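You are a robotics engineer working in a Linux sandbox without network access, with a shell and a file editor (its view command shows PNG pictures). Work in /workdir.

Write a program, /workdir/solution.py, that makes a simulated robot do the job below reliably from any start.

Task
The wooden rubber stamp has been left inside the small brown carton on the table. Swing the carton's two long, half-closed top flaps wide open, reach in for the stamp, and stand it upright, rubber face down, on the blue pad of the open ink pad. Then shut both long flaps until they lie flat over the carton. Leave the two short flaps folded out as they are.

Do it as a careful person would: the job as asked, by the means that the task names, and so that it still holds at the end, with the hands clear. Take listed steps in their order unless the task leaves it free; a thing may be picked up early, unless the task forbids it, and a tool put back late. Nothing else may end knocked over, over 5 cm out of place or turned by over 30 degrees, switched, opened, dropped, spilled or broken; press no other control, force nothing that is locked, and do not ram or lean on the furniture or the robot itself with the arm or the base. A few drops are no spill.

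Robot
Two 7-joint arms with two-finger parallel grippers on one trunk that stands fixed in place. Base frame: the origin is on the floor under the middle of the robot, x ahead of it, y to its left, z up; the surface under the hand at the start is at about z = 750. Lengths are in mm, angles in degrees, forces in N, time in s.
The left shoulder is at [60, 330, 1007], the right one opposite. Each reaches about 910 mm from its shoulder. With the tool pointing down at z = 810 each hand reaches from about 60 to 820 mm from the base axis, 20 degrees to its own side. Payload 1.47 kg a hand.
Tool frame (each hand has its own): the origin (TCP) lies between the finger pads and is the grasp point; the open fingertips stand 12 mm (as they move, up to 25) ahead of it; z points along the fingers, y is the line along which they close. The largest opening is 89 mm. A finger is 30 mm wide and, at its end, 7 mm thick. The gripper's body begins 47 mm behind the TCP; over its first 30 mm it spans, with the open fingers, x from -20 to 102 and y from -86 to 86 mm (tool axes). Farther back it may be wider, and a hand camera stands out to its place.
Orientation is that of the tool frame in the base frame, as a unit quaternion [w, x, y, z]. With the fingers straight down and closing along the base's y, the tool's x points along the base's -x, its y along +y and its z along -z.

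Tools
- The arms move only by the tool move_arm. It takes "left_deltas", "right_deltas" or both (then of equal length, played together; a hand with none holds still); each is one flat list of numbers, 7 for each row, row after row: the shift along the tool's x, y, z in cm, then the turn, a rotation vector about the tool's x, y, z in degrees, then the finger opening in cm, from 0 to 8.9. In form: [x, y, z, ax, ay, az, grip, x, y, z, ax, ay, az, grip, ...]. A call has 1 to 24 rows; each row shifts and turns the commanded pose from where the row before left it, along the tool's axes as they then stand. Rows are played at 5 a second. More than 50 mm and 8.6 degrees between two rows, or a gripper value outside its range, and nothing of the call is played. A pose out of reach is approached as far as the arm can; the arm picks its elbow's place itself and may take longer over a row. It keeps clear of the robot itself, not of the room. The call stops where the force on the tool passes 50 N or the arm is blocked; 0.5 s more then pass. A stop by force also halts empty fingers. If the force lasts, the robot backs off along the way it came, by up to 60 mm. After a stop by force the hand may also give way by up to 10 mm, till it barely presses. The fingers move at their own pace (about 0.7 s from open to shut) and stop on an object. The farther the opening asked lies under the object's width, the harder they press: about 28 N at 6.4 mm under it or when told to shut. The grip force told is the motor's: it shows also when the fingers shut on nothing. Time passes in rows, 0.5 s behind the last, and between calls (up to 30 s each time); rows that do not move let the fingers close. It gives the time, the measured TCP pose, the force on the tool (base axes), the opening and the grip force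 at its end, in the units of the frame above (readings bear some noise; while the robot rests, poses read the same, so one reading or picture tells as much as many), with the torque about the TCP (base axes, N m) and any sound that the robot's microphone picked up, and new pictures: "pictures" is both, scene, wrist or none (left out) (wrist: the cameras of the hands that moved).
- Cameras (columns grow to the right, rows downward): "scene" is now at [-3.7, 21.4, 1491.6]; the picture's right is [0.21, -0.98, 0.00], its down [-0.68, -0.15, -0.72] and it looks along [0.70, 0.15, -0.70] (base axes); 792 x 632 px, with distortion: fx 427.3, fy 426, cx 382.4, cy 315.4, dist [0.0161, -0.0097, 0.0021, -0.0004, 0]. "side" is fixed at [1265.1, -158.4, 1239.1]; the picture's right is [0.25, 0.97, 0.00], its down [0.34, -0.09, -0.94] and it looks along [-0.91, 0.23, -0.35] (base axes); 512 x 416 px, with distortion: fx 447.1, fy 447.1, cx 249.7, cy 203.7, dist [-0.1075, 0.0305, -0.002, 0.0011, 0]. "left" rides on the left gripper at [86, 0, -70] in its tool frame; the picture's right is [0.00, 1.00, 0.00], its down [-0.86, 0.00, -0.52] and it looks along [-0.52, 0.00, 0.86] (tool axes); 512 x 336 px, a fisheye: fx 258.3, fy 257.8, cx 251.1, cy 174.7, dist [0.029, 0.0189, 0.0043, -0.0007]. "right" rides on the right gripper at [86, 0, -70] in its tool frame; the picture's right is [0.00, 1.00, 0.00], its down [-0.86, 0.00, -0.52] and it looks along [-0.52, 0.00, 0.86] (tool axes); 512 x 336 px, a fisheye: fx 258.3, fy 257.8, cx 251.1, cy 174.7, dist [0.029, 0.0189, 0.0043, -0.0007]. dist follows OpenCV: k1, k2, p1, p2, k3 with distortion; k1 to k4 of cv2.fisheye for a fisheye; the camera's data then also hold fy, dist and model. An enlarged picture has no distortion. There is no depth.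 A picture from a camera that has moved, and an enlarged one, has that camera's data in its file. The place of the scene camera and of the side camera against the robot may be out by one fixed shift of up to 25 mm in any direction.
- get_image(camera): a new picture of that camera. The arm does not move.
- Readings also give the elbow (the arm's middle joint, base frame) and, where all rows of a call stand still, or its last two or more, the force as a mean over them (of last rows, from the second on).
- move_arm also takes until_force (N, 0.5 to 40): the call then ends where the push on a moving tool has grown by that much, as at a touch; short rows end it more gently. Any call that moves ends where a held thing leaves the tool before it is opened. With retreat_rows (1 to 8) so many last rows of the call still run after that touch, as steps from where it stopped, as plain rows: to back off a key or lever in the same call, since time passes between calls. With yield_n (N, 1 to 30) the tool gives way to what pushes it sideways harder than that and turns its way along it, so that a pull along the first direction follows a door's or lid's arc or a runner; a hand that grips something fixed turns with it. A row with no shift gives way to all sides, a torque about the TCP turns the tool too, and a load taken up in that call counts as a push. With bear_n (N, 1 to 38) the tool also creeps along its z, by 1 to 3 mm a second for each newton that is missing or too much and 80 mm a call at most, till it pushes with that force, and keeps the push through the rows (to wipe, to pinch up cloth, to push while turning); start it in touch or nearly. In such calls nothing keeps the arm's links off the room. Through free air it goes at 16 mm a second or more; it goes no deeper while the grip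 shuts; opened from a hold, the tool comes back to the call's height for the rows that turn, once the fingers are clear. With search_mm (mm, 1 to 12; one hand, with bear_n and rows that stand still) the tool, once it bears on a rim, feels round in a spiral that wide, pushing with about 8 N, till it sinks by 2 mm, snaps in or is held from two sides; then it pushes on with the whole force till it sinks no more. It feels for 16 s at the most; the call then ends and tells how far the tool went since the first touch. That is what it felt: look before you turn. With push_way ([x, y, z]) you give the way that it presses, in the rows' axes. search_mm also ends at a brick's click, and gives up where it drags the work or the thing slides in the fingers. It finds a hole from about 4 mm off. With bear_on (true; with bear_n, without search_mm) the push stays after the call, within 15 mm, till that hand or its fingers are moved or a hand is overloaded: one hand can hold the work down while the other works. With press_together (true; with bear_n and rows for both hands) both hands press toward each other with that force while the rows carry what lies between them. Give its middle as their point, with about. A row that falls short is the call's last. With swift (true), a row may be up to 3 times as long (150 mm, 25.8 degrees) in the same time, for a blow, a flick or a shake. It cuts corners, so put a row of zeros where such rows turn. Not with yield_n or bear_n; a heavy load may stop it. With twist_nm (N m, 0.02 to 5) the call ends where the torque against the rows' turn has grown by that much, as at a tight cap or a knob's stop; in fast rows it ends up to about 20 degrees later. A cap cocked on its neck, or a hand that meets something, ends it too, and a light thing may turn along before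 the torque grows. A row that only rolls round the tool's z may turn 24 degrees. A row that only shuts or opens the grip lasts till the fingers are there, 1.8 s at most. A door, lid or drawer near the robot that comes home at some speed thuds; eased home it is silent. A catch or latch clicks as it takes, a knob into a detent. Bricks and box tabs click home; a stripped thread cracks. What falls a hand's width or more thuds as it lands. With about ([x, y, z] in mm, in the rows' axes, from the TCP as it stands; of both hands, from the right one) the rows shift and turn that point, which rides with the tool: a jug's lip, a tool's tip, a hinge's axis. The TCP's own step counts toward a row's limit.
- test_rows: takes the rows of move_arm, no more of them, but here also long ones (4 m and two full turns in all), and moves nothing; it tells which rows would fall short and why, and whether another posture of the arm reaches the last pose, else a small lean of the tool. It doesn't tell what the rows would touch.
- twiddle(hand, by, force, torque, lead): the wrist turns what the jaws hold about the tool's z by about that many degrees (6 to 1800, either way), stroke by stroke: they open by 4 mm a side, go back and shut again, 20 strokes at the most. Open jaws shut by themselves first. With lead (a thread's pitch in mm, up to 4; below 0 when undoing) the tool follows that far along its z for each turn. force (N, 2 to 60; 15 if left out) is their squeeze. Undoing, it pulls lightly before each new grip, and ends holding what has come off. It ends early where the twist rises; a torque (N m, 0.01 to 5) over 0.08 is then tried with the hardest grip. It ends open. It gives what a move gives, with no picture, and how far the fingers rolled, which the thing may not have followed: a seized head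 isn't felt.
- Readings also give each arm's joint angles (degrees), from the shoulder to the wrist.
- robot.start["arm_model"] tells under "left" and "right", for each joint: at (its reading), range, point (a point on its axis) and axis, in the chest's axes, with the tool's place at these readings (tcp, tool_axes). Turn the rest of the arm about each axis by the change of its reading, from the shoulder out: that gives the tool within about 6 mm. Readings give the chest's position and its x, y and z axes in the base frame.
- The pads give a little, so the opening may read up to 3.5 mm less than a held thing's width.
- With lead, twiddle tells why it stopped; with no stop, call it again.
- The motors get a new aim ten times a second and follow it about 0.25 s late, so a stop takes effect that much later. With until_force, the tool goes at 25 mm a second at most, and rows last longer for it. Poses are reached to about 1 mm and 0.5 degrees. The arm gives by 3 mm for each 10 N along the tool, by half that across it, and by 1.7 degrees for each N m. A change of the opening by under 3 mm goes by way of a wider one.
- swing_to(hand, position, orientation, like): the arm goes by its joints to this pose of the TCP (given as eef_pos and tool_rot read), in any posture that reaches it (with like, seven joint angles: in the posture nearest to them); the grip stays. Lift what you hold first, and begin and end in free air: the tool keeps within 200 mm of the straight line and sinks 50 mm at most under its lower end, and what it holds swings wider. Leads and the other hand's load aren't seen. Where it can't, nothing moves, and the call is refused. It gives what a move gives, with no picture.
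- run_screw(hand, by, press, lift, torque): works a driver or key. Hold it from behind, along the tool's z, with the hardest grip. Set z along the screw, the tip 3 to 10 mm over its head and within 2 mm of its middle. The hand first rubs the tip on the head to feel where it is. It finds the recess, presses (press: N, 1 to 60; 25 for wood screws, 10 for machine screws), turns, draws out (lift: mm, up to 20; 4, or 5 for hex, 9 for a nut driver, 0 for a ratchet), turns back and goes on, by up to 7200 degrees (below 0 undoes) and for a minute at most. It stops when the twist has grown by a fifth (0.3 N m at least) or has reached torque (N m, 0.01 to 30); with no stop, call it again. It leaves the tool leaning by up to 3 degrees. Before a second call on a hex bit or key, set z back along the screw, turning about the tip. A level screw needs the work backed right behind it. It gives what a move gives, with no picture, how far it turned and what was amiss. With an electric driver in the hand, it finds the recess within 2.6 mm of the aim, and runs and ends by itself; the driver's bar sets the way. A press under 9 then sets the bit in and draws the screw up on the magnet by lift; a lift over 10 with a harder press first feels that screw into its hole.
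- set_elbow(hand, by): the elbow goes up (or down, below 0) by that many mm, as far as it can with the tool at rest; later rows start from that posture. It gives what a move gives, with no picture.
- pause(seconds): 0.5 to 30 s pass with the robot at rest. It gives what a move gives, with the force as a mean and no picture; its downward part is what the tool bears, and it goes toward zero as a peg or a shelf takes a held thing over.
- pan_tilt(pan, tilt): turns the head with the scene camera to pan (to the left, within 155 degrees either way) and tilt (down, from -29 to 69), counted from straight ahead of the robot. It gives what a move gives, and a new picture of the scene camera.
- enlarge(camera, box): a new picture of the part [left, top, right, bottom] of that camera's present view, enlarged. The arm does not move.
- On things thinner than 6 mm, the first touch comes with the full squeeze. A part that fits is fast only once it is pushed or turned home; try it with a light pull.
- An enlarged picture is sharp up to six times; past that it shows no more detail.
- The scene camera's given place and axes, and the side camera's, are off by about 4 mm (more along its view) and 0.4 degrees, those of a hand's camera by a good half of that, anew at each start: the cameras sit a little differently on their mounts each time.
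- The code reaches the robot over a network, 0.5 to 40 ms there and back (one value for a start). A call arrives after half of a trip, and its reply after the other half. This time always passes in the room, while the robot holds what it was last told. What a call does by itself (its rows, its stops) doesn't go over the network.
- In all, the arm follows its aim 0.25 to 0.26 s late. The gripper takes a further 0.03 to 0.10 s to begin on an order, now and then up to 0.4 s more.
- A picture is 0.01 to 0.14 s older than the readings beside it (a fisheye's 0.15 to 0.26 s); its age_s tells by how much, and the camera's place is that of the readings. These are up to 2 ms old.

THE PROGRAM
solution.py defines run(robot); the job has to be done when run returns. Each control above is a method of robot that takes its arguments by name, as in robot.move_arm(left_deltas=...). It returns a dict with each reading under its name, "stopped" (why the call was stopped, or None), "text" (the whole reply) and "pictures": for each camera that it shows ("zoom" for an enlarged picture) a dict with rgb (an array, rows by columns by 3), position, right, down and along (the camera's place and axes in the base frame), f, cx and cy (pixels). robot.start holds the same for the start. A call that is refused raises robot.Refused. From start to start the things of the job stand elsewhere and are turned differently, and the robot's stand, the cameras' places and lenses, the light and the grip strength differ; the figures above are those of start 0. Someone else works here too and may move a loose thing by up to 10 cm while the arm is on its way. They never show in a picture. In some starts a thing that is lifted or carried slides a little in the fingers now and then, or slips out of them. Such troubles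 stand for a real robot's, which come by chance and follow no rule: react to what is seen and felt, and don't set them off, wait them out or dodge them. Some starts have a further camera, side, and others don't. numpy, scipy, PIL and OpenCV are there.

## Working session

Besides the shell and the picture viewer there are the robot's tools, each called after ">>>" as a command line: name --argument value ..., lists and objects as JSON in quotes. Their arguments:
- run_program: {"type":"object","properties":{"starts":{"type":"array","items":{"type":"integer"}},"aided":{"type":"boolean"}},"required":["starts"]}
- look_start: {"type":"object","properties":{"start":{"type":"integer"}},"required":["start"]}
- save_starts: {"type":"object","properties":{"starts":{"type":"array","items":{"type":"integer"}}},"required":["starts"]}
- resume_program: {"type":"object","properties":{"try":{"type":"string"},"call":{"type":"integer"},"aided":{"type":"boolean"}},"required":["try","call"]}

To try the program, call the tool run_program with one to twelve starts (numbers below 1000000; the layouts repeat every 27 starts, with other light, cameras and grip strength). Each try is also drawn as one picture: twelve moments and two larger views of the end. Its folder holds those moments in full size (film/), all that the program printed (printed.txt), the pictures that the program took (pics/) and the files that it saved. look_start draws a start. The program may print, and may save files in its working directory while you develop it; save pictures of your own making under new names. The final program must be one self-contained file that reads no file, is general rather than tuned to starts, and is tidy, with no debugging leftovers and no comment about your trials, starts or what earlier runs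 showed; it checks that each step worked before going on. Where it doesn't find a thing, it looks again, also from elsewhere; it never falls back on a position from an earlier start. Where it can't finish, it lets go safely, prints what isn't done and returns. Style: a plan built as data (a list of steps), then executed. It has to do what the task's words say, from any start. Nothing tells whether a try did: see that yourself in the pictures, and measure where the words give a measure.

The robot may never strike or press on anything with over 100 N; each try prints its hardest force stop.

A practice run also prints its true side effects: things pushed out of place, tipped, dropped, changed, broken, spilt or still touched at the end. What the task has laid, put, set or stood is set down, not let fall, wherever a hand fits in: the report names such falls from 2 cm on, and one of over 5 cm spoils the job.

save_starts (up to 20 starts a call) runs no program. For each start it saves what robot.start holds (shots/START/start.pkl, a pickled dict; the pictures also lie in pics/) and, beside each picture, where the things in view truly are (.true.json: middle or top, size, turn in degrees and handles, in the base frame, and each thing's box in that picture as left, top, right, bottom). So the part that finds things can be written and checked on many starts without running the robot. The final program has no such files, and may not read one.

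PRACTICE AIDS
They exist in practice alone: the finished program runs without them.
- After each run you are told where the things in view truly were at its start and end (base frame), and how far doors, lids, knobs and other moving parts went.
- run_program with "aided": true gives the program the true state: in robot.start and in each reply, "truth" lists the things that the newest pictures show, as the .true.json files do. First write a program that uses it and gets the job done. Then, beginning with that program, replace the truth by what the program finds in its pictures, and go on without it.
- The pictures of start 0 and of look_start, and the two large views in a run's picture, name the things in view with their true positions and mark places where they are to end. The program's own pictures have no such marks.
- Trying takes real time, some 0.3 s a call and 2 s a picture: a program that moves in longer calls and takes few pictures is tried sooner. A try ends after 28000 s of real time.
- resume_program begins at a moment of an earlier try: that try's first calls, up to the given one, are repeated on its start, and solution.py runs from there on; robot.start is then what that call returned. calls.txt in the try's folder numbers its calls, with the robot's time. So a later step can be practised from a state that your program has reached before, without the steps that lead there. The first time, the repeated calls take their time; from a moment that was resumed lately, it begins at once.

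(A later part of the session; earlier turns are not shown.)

>>> run_program --starts '[212579,536851,246658,735981,972660,394824,24608]'

```text
start 212579: the program ran to its end; ended at 222 s after 148 calls; force stops 0; side effects: none; picture: runs/037_start212579/film.png
truly, at the start (base frame, mm): small carton front flap middle [650.0, -149.0, 911.0], turned to 42.0 degrees (shut 0.0, open 170.0); small carton back flap middle [650.0, -31.0, 911.0], turned to 42.0 degrees (shut 0.0, open 170.0); rubber stamp middle [650.0, -90.0, 790.0], turned -90.0 degrees; ink pad top [708.0, 381.0, 764.0], turned 90.0 degrees; small carton left flap middle [485.0, -90.0, 880.0], turned to 170.0 degrees (shut 0.0, open 170.0); wire nippers middle [420.0, 235.0, 754.0], turned -94.0 degrees; top blue notebook cover middle [456.0, 463.0, 912.0], turned to -0.0 degrees (shut 0.0, open 178.0); notebook middle [456.0, 461.0, 909.0], turned -86.0 degrees; notebook middle [453.0, 457.0, 903.0], turned -87.0 degrees; notebook middle [448.0, 455.0, 896.0], turned -86.0 degrees; blue nipper grip middle [454.0, 230.0, 754.0], turned to 22.0 degrees (shut 22.0, open 0.0); notebook middle [451.0, 450.0, 890.0], turned -86.0 degrees; notebook middle [451.0, 448.0, 883.0], turned -85.0 degrees; notebook middle [452.0, 445.0, 877.0], turned -85.0 degrees; notebook middle [453.0, 444.0, 870.0], turned -86.0 degrees; notebook middle [451.0, 440.0, 864.0], turned -86.0 degrees
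truly, at the end (base frame, mm): small carton front flap middle [650.0, -136.0, 882.0], turned to -0.0 degrees (shut 0.0, open 170.0); small carton back flap middle [651.0, -44.0, 882.0], turned to -0.0 degrees (shut 0.0, open 170.0); rubber stamp middle [708.0, 389.0, 800.0], turned -91.0 degrees; ink pad top [709.0, 381.0, 764.0], turned 90.0 degrees; notebook middle [724.0, 573.0, 948.0], turned -93.0 degrees; top purple notebook cover middle [724.0, 575.0, 951.0], turned to -0.0 degrees (shut 0.0, open 178.0); notebook middle [725.0, 574.0, 935.0], turned -91.0 degrees; notebook middle [724.0, 583.0, 942.0], turned 87.0 degrees; notebook middle [727.0, 573.0, 922.0], turned -93.0 degrees; notebook middle [723.0, 570.0, 909.0], turned -91.0 degrees; notebook middle [725.0, 583.0, 928.0], turned 88.0 degrees; notebook middle [722.0, 583.0, 915.0], turned 88.0 degrees; notebook middle [725.0, 570.0, 896.0], turned -90.0 degrees; notebook middle [723.0, 582.0, 902.0], turned 90.0 degrees; notebook middle [725.0, 568.0, 883.0], turned -92.0 degrees; notebook middle [723.0, 581.0, 889.0], turned 88.0 degrees
truly, parts that move: small carton front flap turns from 0 (shut) to 170 (open) degrees: 42 at the start, -0 to 166.1 on the way, -0 at the end; small carton back flap turns from 0 (shut) to 170 (open) degrees: 42 at the start, -0 to 166.7 on the way, -0 at the end; small carton left flap turns from 0 (shut) to 170 (open) degrees: 170 at the start, 170 to 170 on the way, 170 at the end; top blue notebook cover turns from 0 (shut) to 178 (open) degrees: -0 at the start, -0 to -0 on the way, -0 at the end; blue nipper grip turns from 22 (shut) to 0 (open) degrees: 22 at the start, 22 to 22 on the way, 22 at the end; small carton right flap turns from 0 (shut) to 170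 (open) degrees: 170 at the start, 170 to 170 on the way, 170 at the end; red nipper grip turns from 22 (shut) to 0 (open) degrees: 22 at the start, 22 to 22 on the way, 22 at the end; top pink notebook cover turns from 0 (shut) to 178 (open) degrees: -0 at the start, -0 to -0 on the way, -0 at the end
Done.

start 536851: the program ran to its end; ended at 227 s after 152 calls; force stops 0; side effects: none; picture: runs/037_start536851/film.png
truly, at the start (base frame, mm): small carton front flap middle [500.0, -99.0, 911.0], turned to 42.0 degrees (shut 0.0, open 170.0); small carton back flap middle [500.0, 19.0, 911.0], turned to 42.0 degrees (shut 0.0, open 170.0); rubber stamp middle [500.0, -40.0, 790.0], turned -90.0 degrees; ink pad top [741.0, 229.0, 764.0], turned 126.0 degrees; small carton left flap middle [335.0, -40.0, 880.0], turned to 170.0 degrees (shut 0.0, open 170.0); small carton middle [500.0, -40.0, 815.0], turned 0.0 degrees; small carton right flap middle [665.0, -40.0, 880.0], turned to 170.0 degrees (shut 0.0, open 170.0); blue nipper grip middle [304.0, 280.0, 754.0], turned to 22.0 degrees (shut 22.0, open 0.0); wire nippers middle [270.0, 285.0, 754.0], turned -94.0 degrees; wire nippers middle [557.0, -305.0, 754.0], turned 180.0 degrees
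truly, at the end (base frame, mm): small carton front flap middle [499.0, -86.0, 882.0], turned to -0.0 degrees (shut 0.0, open 170.0); small carton back flap middle [499.0, 6.0, 882.0], turned to -0.0 degrees (shut 0.0, open 170.0); rubber stamp middle [744.0, 222.0, 800.0], turned -50.0 degrees; ink pad top [741.0, 229.0, 764.0], turned 126.0 degrees; small carton left flap middle [334.0, -40.0, 880.0], turned to 170.0 degrees (shut 0.0, open 170.0); ink pad middle [712.0, 208.0, 758.0], turned 126.0 degrees; small carton right flap middle [664.0, -39.0, 880.0], turned to 170.0 degrees (shut 0.0, open 170.0); small carton middle [499.0, -40.0, 815.0], turned 0.0 degrees; duster middle [668.0, 403.0, 754.0]; wire nippers middle [557.0, -305.0, 754.0], turned 180.0 degrees; scrap tub middle [940.0, 100.0, 779.0], turned -90.0 degrees; red nipper grip middle [554.0, -339.0, 754.0], turned to 22.0 degrees (shut 22.0, open 0.0); paper sheet middle [900.0, 430.0, 750.0]; top pink notebook cover middle [575.0, -439.0, 783.0], turned to -0.0 degrees (shut 0.0, open 178.0); notebook middle [565.0, -441.0, 780.0], turned -90.0 degrees; notebook middle [574.0, 623.0, 948.0], turned -93.0 degrees
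truly, parts that move: small carton front flap turns from 0 (shut) to 170 (open) degrees: 42 at the start, -0 to 166.3 on the way, -0 at the end; small carton back flap turns from 0 (shut) to 170 (open) degrees: 42 at the start, -0 to 165.9 on the way, -0 at the end; small carton left flap turns from 0 (shut) to 170 (open) degrees: 170 at the start, 170 to 170 on the way, 170 at the end; small carton right flap turns from 0 (shut) to 170 (open) degrees: 170 at the start, 170 to 170 on the way, 170 at the end; blue nipper grip turns from 22 (shut) to 0 (open) degrees: 22 at the start, 22 to 22 on the way, 22 at the end; top blue notebook cover turns from 0 (shut) to 178 (open) degrees: -0 at the start, -0 to -0 on the way, -0 at the end; top purple notebook cover turns from 0 (shut) to 178 (open) degrees: -0 at the start, -0 to -0 on the way, -0 at the end; red nipper grip turns from 22 (shut) to 0 (open) degrees: 22 at the start, 22 to 22 on the way, 22 at the end
Done.

start 246658: the program ran to its end; ended at 220 s after 148 calls; force stops 0; side effects: none; picture: runs/037_start246658/film.png
truly, at the start (base frame, mm): small carton front flap middle [650.0, -149.0, 911.0], turned to 42.0 degrees (shut 0.0, open 170.0); small carton back flap middle [650.0, -31.0, 911.0], turned to 42.0 degrees (shut 0.0, open 170.0); rubber stamp middle [650.0, -90.0, 790.0], turned -90.0 degrees; ink pad top [662.0, 301.0, 764.0], turned 91.0 degrees; small carton left flap middle [485.0, -90.0, 880.0], turned to 170.0 degrees (shut 0.0, open 170.0); wire nippers middle [420.0, 235.0, 754.0], turned -94.0 degrees; blue nipper grip middle [454.0, 230.0, 754.0], turned to 22.0 degrees (shut 22.0, open 0.0); wire offcut middle [388.0, 295.0, 754.0], turned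 -80.0 degrees; wire offcut middle [390.0, 322.0, 754.0], turned -70.0 degrees; notebook middle [451.0, 450.0, 890.0], turned -86.0 degrees; notebook middle [453.0, 457.0, 903.0], turned -87.0 degrees; notebook middle [448.0, 455.0, 896.0], turned -86.0 degrees; notebook middle [456.0, 461.0, 909.0], turned -86.0 degrees; top blue notebook cover middle [456.0, 463.0, 912.0], turned to -0.0 degrees (shut 0.0, open 178.0); notebook middle [451.0, 448.0, 883.0], turned -85.0 degrees; notebook middle [452.0, 445.0, 877.0], turned -85.0 degrees
truly, at the end (base frame, mm): small carton front flap middle [650.0, -135.0, 882.0], turned to -0.0 degrees (shut 0.0, open 170.0); small carton back flap middle [650.0, -43.0, 882.0], turned to -0.0 degrees (shut 0.0, open 170.0); rubber stamp middle [658.0, 305.0, 800.0], turned -87.0 degrees; ink pad top [662.0, 301.0, 764.0], turned 91.0 degrees; top blue notebook cover middle [456.0, 463.0, 912.0], turned to -0.0 degrees (shut 0.0, open 178.0); notebook middle [456.0, 461.0, 909.0], turned -86.0 degrees; notebook middle [453.0, 457.0, 903.0], turned -87.0 degrees; notebook middle [451.0, 450.0, 890.0], turned -86.0 degrees; notebook middle [448.0, 455.0, 896.0], turned -86.0 degrees; small carton left flap middle [485.0, -89.0, 880.0], turned to 170.0 degrees (shut 0.0, open 170.0); notebook middle [451.0, 448.0, 883.0], turned -85.0 degrees; notebook middle [452.0, 445.0, 877.0], turned -85.0 degrees; notebook middle [453.0, 444.0, 870.0], turned -86.0 degrees; notebook middle [451.0, 440.0, 864.0], turned -86.0 degrees; notebook middle [453.0, 439.0, 857.0], turned -85.0 degrees; notebook middle [450.0, 434.0, 851.0], turned -85.0 degrees
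truly, parts that move: small carton front flap turns from 0 (shut) to 170 (open) degrees: 42 at the start, -0 to 166.3 on the way, -0 at the end; small carton back flap turns from 0 (shut) to 170 (open) degrees: 42 at the start, -0 to 165.7 on the way, -0 at the end; small carton left flap turns from 0 (shut) to 170 (open) degrees: 170 at the start, 170 to 170 on the way, 170 at the end; blue nipper grip turns from 22 (shut) to 0 (open) degrees: 22 at the start, 22 to 22 on the way, 22 at the end; top blue notebook cover turns from 0 (shut) to 178 (open) degrees: -0 at the start, -0 to -0 on the way, -0 at the end; small carton right flap turns from 0 (shut) to 170 (open) degrees: 170 at the start, 170 to 170 on the way, 170 at the end; red nipper grip turns from 22 (shut) to 0 (open) degrees: 22 at the start, 22 to 22 on the way, 22 at the end; top pink notebook cover turns from 0 (shut) to 178 (open) degrees: -0 at the start, -0 to -0 on the way, -0 at the end
Done.

start 735981: the program ran to its end; ended at 287 s after 175 calls; force stops 0; side effects: none; picture: runs/037_start735981/film.png
truly, at the start (base frame, mm): small carton front flap middle [650.0, -149.0, 911.0], turned to 42.0 degrees (shut 0.0, open 170.0); small carton back flap middle [650.0, -31.0, 911.0], turned to 42.0 degrees (shut 0.0, open 170.0); rubber stamp middle [650.0, -90.0, 790.0], turned -90.0 degrees; ink pad top [633.0, 97.0, 764.0], turned -85.0 degrees; small carton left flap middle [485.0, -90.0, 880.0], turned to 170.0 degrees (shut 0.0, open 170.0); wire nippers middle [420.0, 235.0, 754.0], turned -94.0 degrees; blue nipper grip middle [453.0, 230.0, 754.0], turned to 22.0 degrees (shut 22.0, open 0.0); wire offcut middle [388.0, 295.0, 754.0], turned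 -80.0 degrees; wire offcut middle [390.0, 322.0, 754.0], turned -70.0 degrees; ink pad middle [669.0, 100.0, 758.0], turned -85.0 degrees; small carton middle [650.0, -90.0, 815.0], turned 0.0 degrees; notebook middle [451.0, 450.0, 890.0], turned -86.0 degrees; notebook middle [453.0, 457.0, 903.0], turned -87.0 degrees; notebook middle [448.0, 455.0, 896.0], turned -86.0 degrees; notebook middle [451.0, 448.0, 883.0], turned -85.0 degrees; notebook middle [456.0, 461.0, 909.0], turned -86.0 degrees
truly, at the end (base frame, mm): small carton front flap middle [651.0, -136.0, 882.0], turned to -0.0 degrees (shut 0.0, open 170.0); small carton back flap middle [651.0, -44.0, 882.0], turned to -0.0 degrees (shut 0.0, open 170.0); rubber stamp middle [630.0, 96.0, 800.0], turned 96.0 degrees; ink pad top [634.0, 96.0, 764.0], turned -84.0 degrees; small carton left flap middle [486.0, -90.0, 880.0], turned to 170.0 degrees (shut 0.0, open 170.0); ink pad middle [669.0, 100.0, 758.0], turned -84.0 degrees; small carton middle [651.0, -90.0, 815.0], turned 0.0 degrees; small carton right flap middle [815.0, -90.0, 880.0], turned to 170.0 degrees (shut 0.0, open 170.0); blue nipper grip middle [453.0, 230.0, 754.0], turned to 22.0 degrees (shut 22.0, open 0.0); wire nippers middle [420.0, 235.0, 754.0], turned -94.0 degrees; wire nippers middle [707.0, -355.0, 754.0], turned 180.0 degrees; notebook middle [456.0, 461.0, 909.0], turned -86.0 degrees; notebook middle [451.0, 450.0, 890.0], turned -86.0 degrees; notebook middle [453.0, 457.0, 903.0], turned -87.0 degrees; top blue notebook cover middle [456.0, 463.0, 912.0], turned to -0.0 degrees (shut 0.0, open 178.0); notebook middle [452.0, 445.0, 877.0], turned -85.0 degrees
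truly, parts that move: small carton front flap turns from 0 (shut) to 170 (open) degrees: 42 at the start, -0 to 166.2 on the way, -0 at the end; small carton back flap turns from 0 (shut) to 170 (open) degrees: 42 at the start, -0 to 166.8 on the way, -0 at the end; small carton left flap turns from 0 (shut) to 170 (open) degrees: 170 at the start, 170 to 170 on the way, 170 at the end; blue nipper grip turns from 22 (shut) to 0 (open) degrees: 22 at the start, 22 to 22 on the way, 22 at the end; top blue notebook cover turns from 0 (shut) to 178 (open) degrees: -0 at the start, -0 to -0 on the way, -0 at the end; small carton right flap turns from 0 (shut) to 170 (open) degrees: 170 at the start, 170 to 170 on the way, 170 at the end; red nipper grip turns from 22 (shut) to 0 (open) degrees: 22 at the start, 22 to 22 on the way, 22 at the end; top pink notebook cover turns from 0 (shut) to 178 (open) degrees: -0 at the start, -0 to -0 on the way, -0 at the end
Done.

start 972660: the program ran to its end; ended at 221 s after 148 calls; force stops 0; side effects: none; picture: runs/037_start972660/film.png
truly, at the start (base frame, mm): small carton front flap middle [650.0, -99.0, 911.0], turned to 42.0 degrees (shut 0.0, open 170.0); small carton back flap middle [650.0, 19.0, 911.0], turned to 42.0 degrees (shut 0.0, open 170.0); rubber stamp middle [650.0, -40.0, 790.0], turned -90.0 degrees; ink pad top [581.0, 238.0, 764.0], turned -161.0 degrees; small carton left flap middle [485.0, -40.0, 880.0], turned to 170.0 degrees (shut 0.0, open 170.0); wire nippers middle [420.0, 285.0, 754.0], turned -94.0 degrees; blue nipper grip middle [454.0, 280.0, 754.0], turned to 22.0 degrees (shut 22.0, open 0.0); top blue notebook cover middle [456.0, 513.0, 912.0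], turned to -0.0 degrees (shut 0.0, open 178.0); notebook middle [456.0, 511.0, 909.0], turned -86.0 degrees; notebook middle [453.0, 507.0, 903.0], turned -87.0 degrees; notebook middle [448.0, 505.0, 896.0], turned -86.0 degrees; notebook middle [451.0, 500.0, 890.0], turned -86.0 degrees; notebook middle [451.0, 498.0, 883.0], turned -85.0 degrees; notebook middle [452.0, 495.0, 877.0], turned -85.0 degrees; notebook middle [453.0, 494.0, 870.0], turned -86.0 degrees; notebook middle [451.0, 490.0, 864.0], turned -86.0 degrees
truly, at the end (base frame, mm): small carton front flap middle [650.0, -86.0, 882.0], turned to -0.0 degrees (shut 0.0, open 170.0); small carton back flap middle [649.0, 6.0, 882.0], turned to -0.0 degrees (shut 0.0, open 170.0); rubber stamp middle [581.0, 242.0, 800.0], turned -161.0 degrees; ink pad top [582.0, 238.0, 764.0], turned -161.0 degrees; small carton left flap middle [485.0, -41.0, 880.0], turned to 170.0 degrees (shut 0.0, open 170.0); ink pad middle [594.0, 204.0, 758.0], turned -161.0 degrees; blue nipper grip middle [454.0, 280.0, 754.0], turned to 22.0 degrees (shut 22.0, open 0.0); notebook middle [456.0, 511.0, 909.0], turned -86.0 degrees; top blue notebook cover middle [456.0, 513.0, 912.0], turned to -0.0 degrees (shut 0.0, open 178.0); notebook middle [453.0, 507.0, 903.0], turned -87.0 degrees; notebook middle [451.0, 500.0, 890.0], turned -86.0 degrees; notebook middle [448.0, 505.0, 896.0], turned -86.0 degrees; notebook middle [451.0, 498.0, 883.0], turned -85.0 degrees; notebook middle [452.0, 495.0, 877.0], turned -85.0 degrees; notebook middle [453.0, 494.0, 870.0], turned -86.0 degrees; notebook middle [451.0, 490.0, 864.0], turned -86.0 degrees
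truly, parts that move: small carton front flap turns from 0 (shut) to 170 (open) degrees: 42 at the start, -0 to 165.7 on the way, -0 at the end; small carton back flap turns from 0 (shut) to 170 (open) degrees: 42 at the start, -0 to 166.5 on the way, -0 at the end; small carton left flap turns from 0 (shut) to 170 (open) degrees: 170 at the start, 170 to 170 on the way, 170 at the end; blue nipper grip turns from 22 (shut) to 0 (open) degrees: 22 at the start, 22 to 22 on the way, 22 at the end; top blue notebook cover turns from 0 (shut) to 178 (open) degrees: -0 at the start, -0 to -0 on the way, -0 at the end; small carton right flap turns from 0 (shut) to 170 (open) degrees: 170 at the start, 170 to 170 on the way, 170 at the end; red nipper grip turns from 22 (shut) to 0 (open) degrees: 22 at the start, 22 to 22 on the way, 22 at the end; top pink notebook cover turns from 0 (shut) to 178 (open) degrees: -0 at the start, -0 to -0 on the way, -0 at the end
Done.

start 394824: the program ran to its end; ended at 240 s after 151 calls; force stops 0; side effects: none; picture: runs/037_start394824/film.png
truly, at the start (base frame, mm): small carton front flap middle [650.0, -99.0, 911.0], turned to 42.0 degrees (shut 0.0, open 170.0); small carton back flap middle [650.0, 19.0, 911.0], turned to 42.0 degrees (shut 0.0, open 170.0); rubber stamp middle [650.0, -40.0, 790.0], turned -90.0 degrees; ink pad top [736.0, 177.0, 764.0], turned 116.0 degrees; small carton left flap middle [485.0, -40.0, 880.0], turned to 170.0 degrees (shut 0.0, open 170.0)
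truly, at the end (base frame, mm): small carton front flap middle [650.0, -86.0, 882.0], turned to -0.0 degrees (shut 0.0, open 170.0); small carton back flap middle [650.0, 6.0, 882.0], turned to -0.0 degrees (shut 0.0, open 170.0); rubber stamp middle [737.0, 177.0, 800.0], turned -72.0 degrees; ink pad top [736.0, 177.0, 764.0], turned 116.0 degrees; small carton left flap middle [485.0, -40.0, 880.0], turned to 170.0 degrees (shut 0.0, open 170.0); ink pad middle [703.0, 161.0, 758.0], turned 116.0 degrees; small carton right flap middle [815.0, -40.0, 880.0], turned to 170.0 degrees (shut 0.0, open 170.0); small carton middle [650.0, -40.0, 815.0], turned 0.0 degrees; wire nippers middle [707.0, -305.0, 754.0], turned 180.0 degrees; duster middle [818.0, 403.0, 754.0]; blue nipper grip middle [454.0, 280.0, 754.0], turned to 22.0 degrees (shut 22.0, open 0.0); red nipper grip middle [704.0, -339.0, 754.0], turned to 22.0 degrees (shut 22.0, open 0.0); wire nippers middle [420.0, 285.0, 754.0], turned -94.0 degrees; top pink notebook cover middle [725.0, -439.0, 783.0], turned to -0.0 degrees (shut 0.0, open 178.0); notebook middle [456.0, 511.0, 909.0], turned -86.0 degrees; notebook middle [715.0, -441.0, 780.0], turned -90.0 degrees
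truly, parts that move: small carton front flap turns from 0 (shut) to 170 (open) degrees: 42 at the start, -0 to 165.6 on the way, -0 at the end; small carton back flap turns from 0 (shut) to 170 (open) degrees: 42 at the start, -0 to 166.2 on the way, -0 at the end; small carton left flap turns from 0 (shut) to 170 (open) degrees: 170 at the start, 170 to 170 on the way, 170 at the end; top blue notebook cover turns from 0 (shut) to 178 (open) degrees: -0 at the start, -0 to -0 on the way, -0 at the end; small carton right flap turns from 0 (shut) to 170 (open) degrees: 170 at the start, 170 to 170 on the way, 170 at the end; blue nipper grip turns from 22 (shut) to 0 (open) degrees: 22 at the start, 22 to 22 on the way, 22 at the end; red nipper grip turns from 22 (shut) to 0 (open) degrees: 22 at the start, 22 to 22 on the way, 22 at the end; top pink notebook cover turns from 0 (shut) to 178 (open) degrees: -0 at the start, -0 to -0 on the way, -0 at the end
Done.

start 24608: the program ran to its end; ended at 220 s after 148 calls; force stops 0; side effects: none; picture: runs/037_start24608/film.png
truly, at the start (base frame, mm): small carton front flap middle [600.0, -149.0, 911.0], turned to 42.0 degrees (shut 0.0, open 170.0); small carton back flap middle [600.0, -31.0, 911.0], turned to 42.0 degrees (shut 0.0, open 170.0); rubber stamp middle [600.0, -90.0, 790.0], turned -90.0 degrees; ink pad top [637.0, 339.0, 764.0], turned 57.0 degrees; small carton left flap middle [435.0, -90.0, 880.0], turned to 170.0 degrees (shut 0.0, open 170.0); wire nippers middle [370.0, 235.0, 754.0], turned -94.0 degrees; small carton middle [600.0, -90.0, 815.0], turned 0.0 degrees; blue nipper grip middle [404.0, 230.0, 754.0], turned to 22.0 degrees (shut 22.0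, open 0.0); top blue notebook cover middle [406.0, 463.0, 912.0], turned to -0.0 degrees (shut 0.0, open 178.0); notebook middle [406.0, 461.0, 909.0], turned -86.0 degrees; notebook middle [403.0, 457.0, 903.0], turned -87.0 degrees; notebook middle [398.0, 455.0, 896.0], turned -86.0 degrees; notebook middle [401.0, 450.0, 890.0], turned -86.0 degrees; notebook middle [401.0, 448.0, 883.0], turned -85.0 degrees; notebook middle [402.0, 445.0, 877.0], turned -85.0 degrees; notebook middle [403.0, 444.0, 870.0], turned -86.0 degrees
truly, at the end (base frame, mm): small carton front flap middle [600.0, -137.0, 882.0], turned to -0.0 degrees (shut 0.0, open 170.0); small carton back flap middle [600.0, -45.0, 882.0], turned to -0.0 degrees (shut 0.0, open 170.0); rubber stamp middle [638.0, 338.0, 800.0], turned -125.0 degrees; ink pad top [638.0, 339.0, 764.0], turned 57.0 degrees; notebook middle [674.0, 573.0, 948.0], turned -93.0 degrees; top purple notebook cover middle [674.0, 575.0, 951.0], turned to -0.0 degrees (shut 0.0, open 178.0); top blue notebook cover middle [406.0, 463.0, 912.0], turned to -0.0 degrees (shut 0.0, open 178.0); notebook middle [406.0, 461.0, 909.0], turned -86.0 degrees; notebook middle [675.0, 574.0, 935.0], turned -91.0 degrees; notebook middle [403.0, 457.0, 903.0], turned -87.0 degrees; notebook middle [674.0, 583.0, 942.0], turned 87.0 degrees; small carton left flap middle [435.0, -91.0, 880.0], turned to 170.0 degrees (shut 0.0, open 170.0); notebook middle [677.0, 573.0, 922.0], turned -93.0 degrees; notebook middle [401.0, 450.0, 890.0], turned -86.0 degrees; notebook middle [398.0, 455.0, 896.0], turned -86.0 degrees; notebook middle [673.0, 570.0, 909.0], turned -91.0 degrees
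truly, parts that move: small carton front flap turns from 0 (shut) to 170 (open) degrees: 42 at the start, -0 to 166.3 on the way, -0 at the end; small carton back flap turns from 0 (shut) to 170 (open) degrees: 42 at the start, -0 to 165.8 on the way, -0 at the end; small carton left flap turns from 0 (shut) to 170 (open) degrees: 170 at the start, 170 to 170 on the way, 170 at the end; blue nipper grip turns from 22 (shut) to 0 (open) degrees: 22 at the start, 22 to 22 on the way, 22 at the end; top blue notebook cover turns from 0 (shut) to 178 (open) degrees: -0 at the start, -0 to -0 on the way, -0 at the end; small carton right flap turns from 0 (shut) to 170 (open) degrees: 170 at the start, 170 to 170 on the way, 170 at the end; red nipper grip turns from 22 (shut) to 0 (open) degrees: 22 at the start, 22 to 22 on the way, 22 at the end; top pink notebook cover turns from 0 (shut) to 178 (open) degrees: -0 at the start, -0 to -0 on the way, -0 at the end
Done.
```

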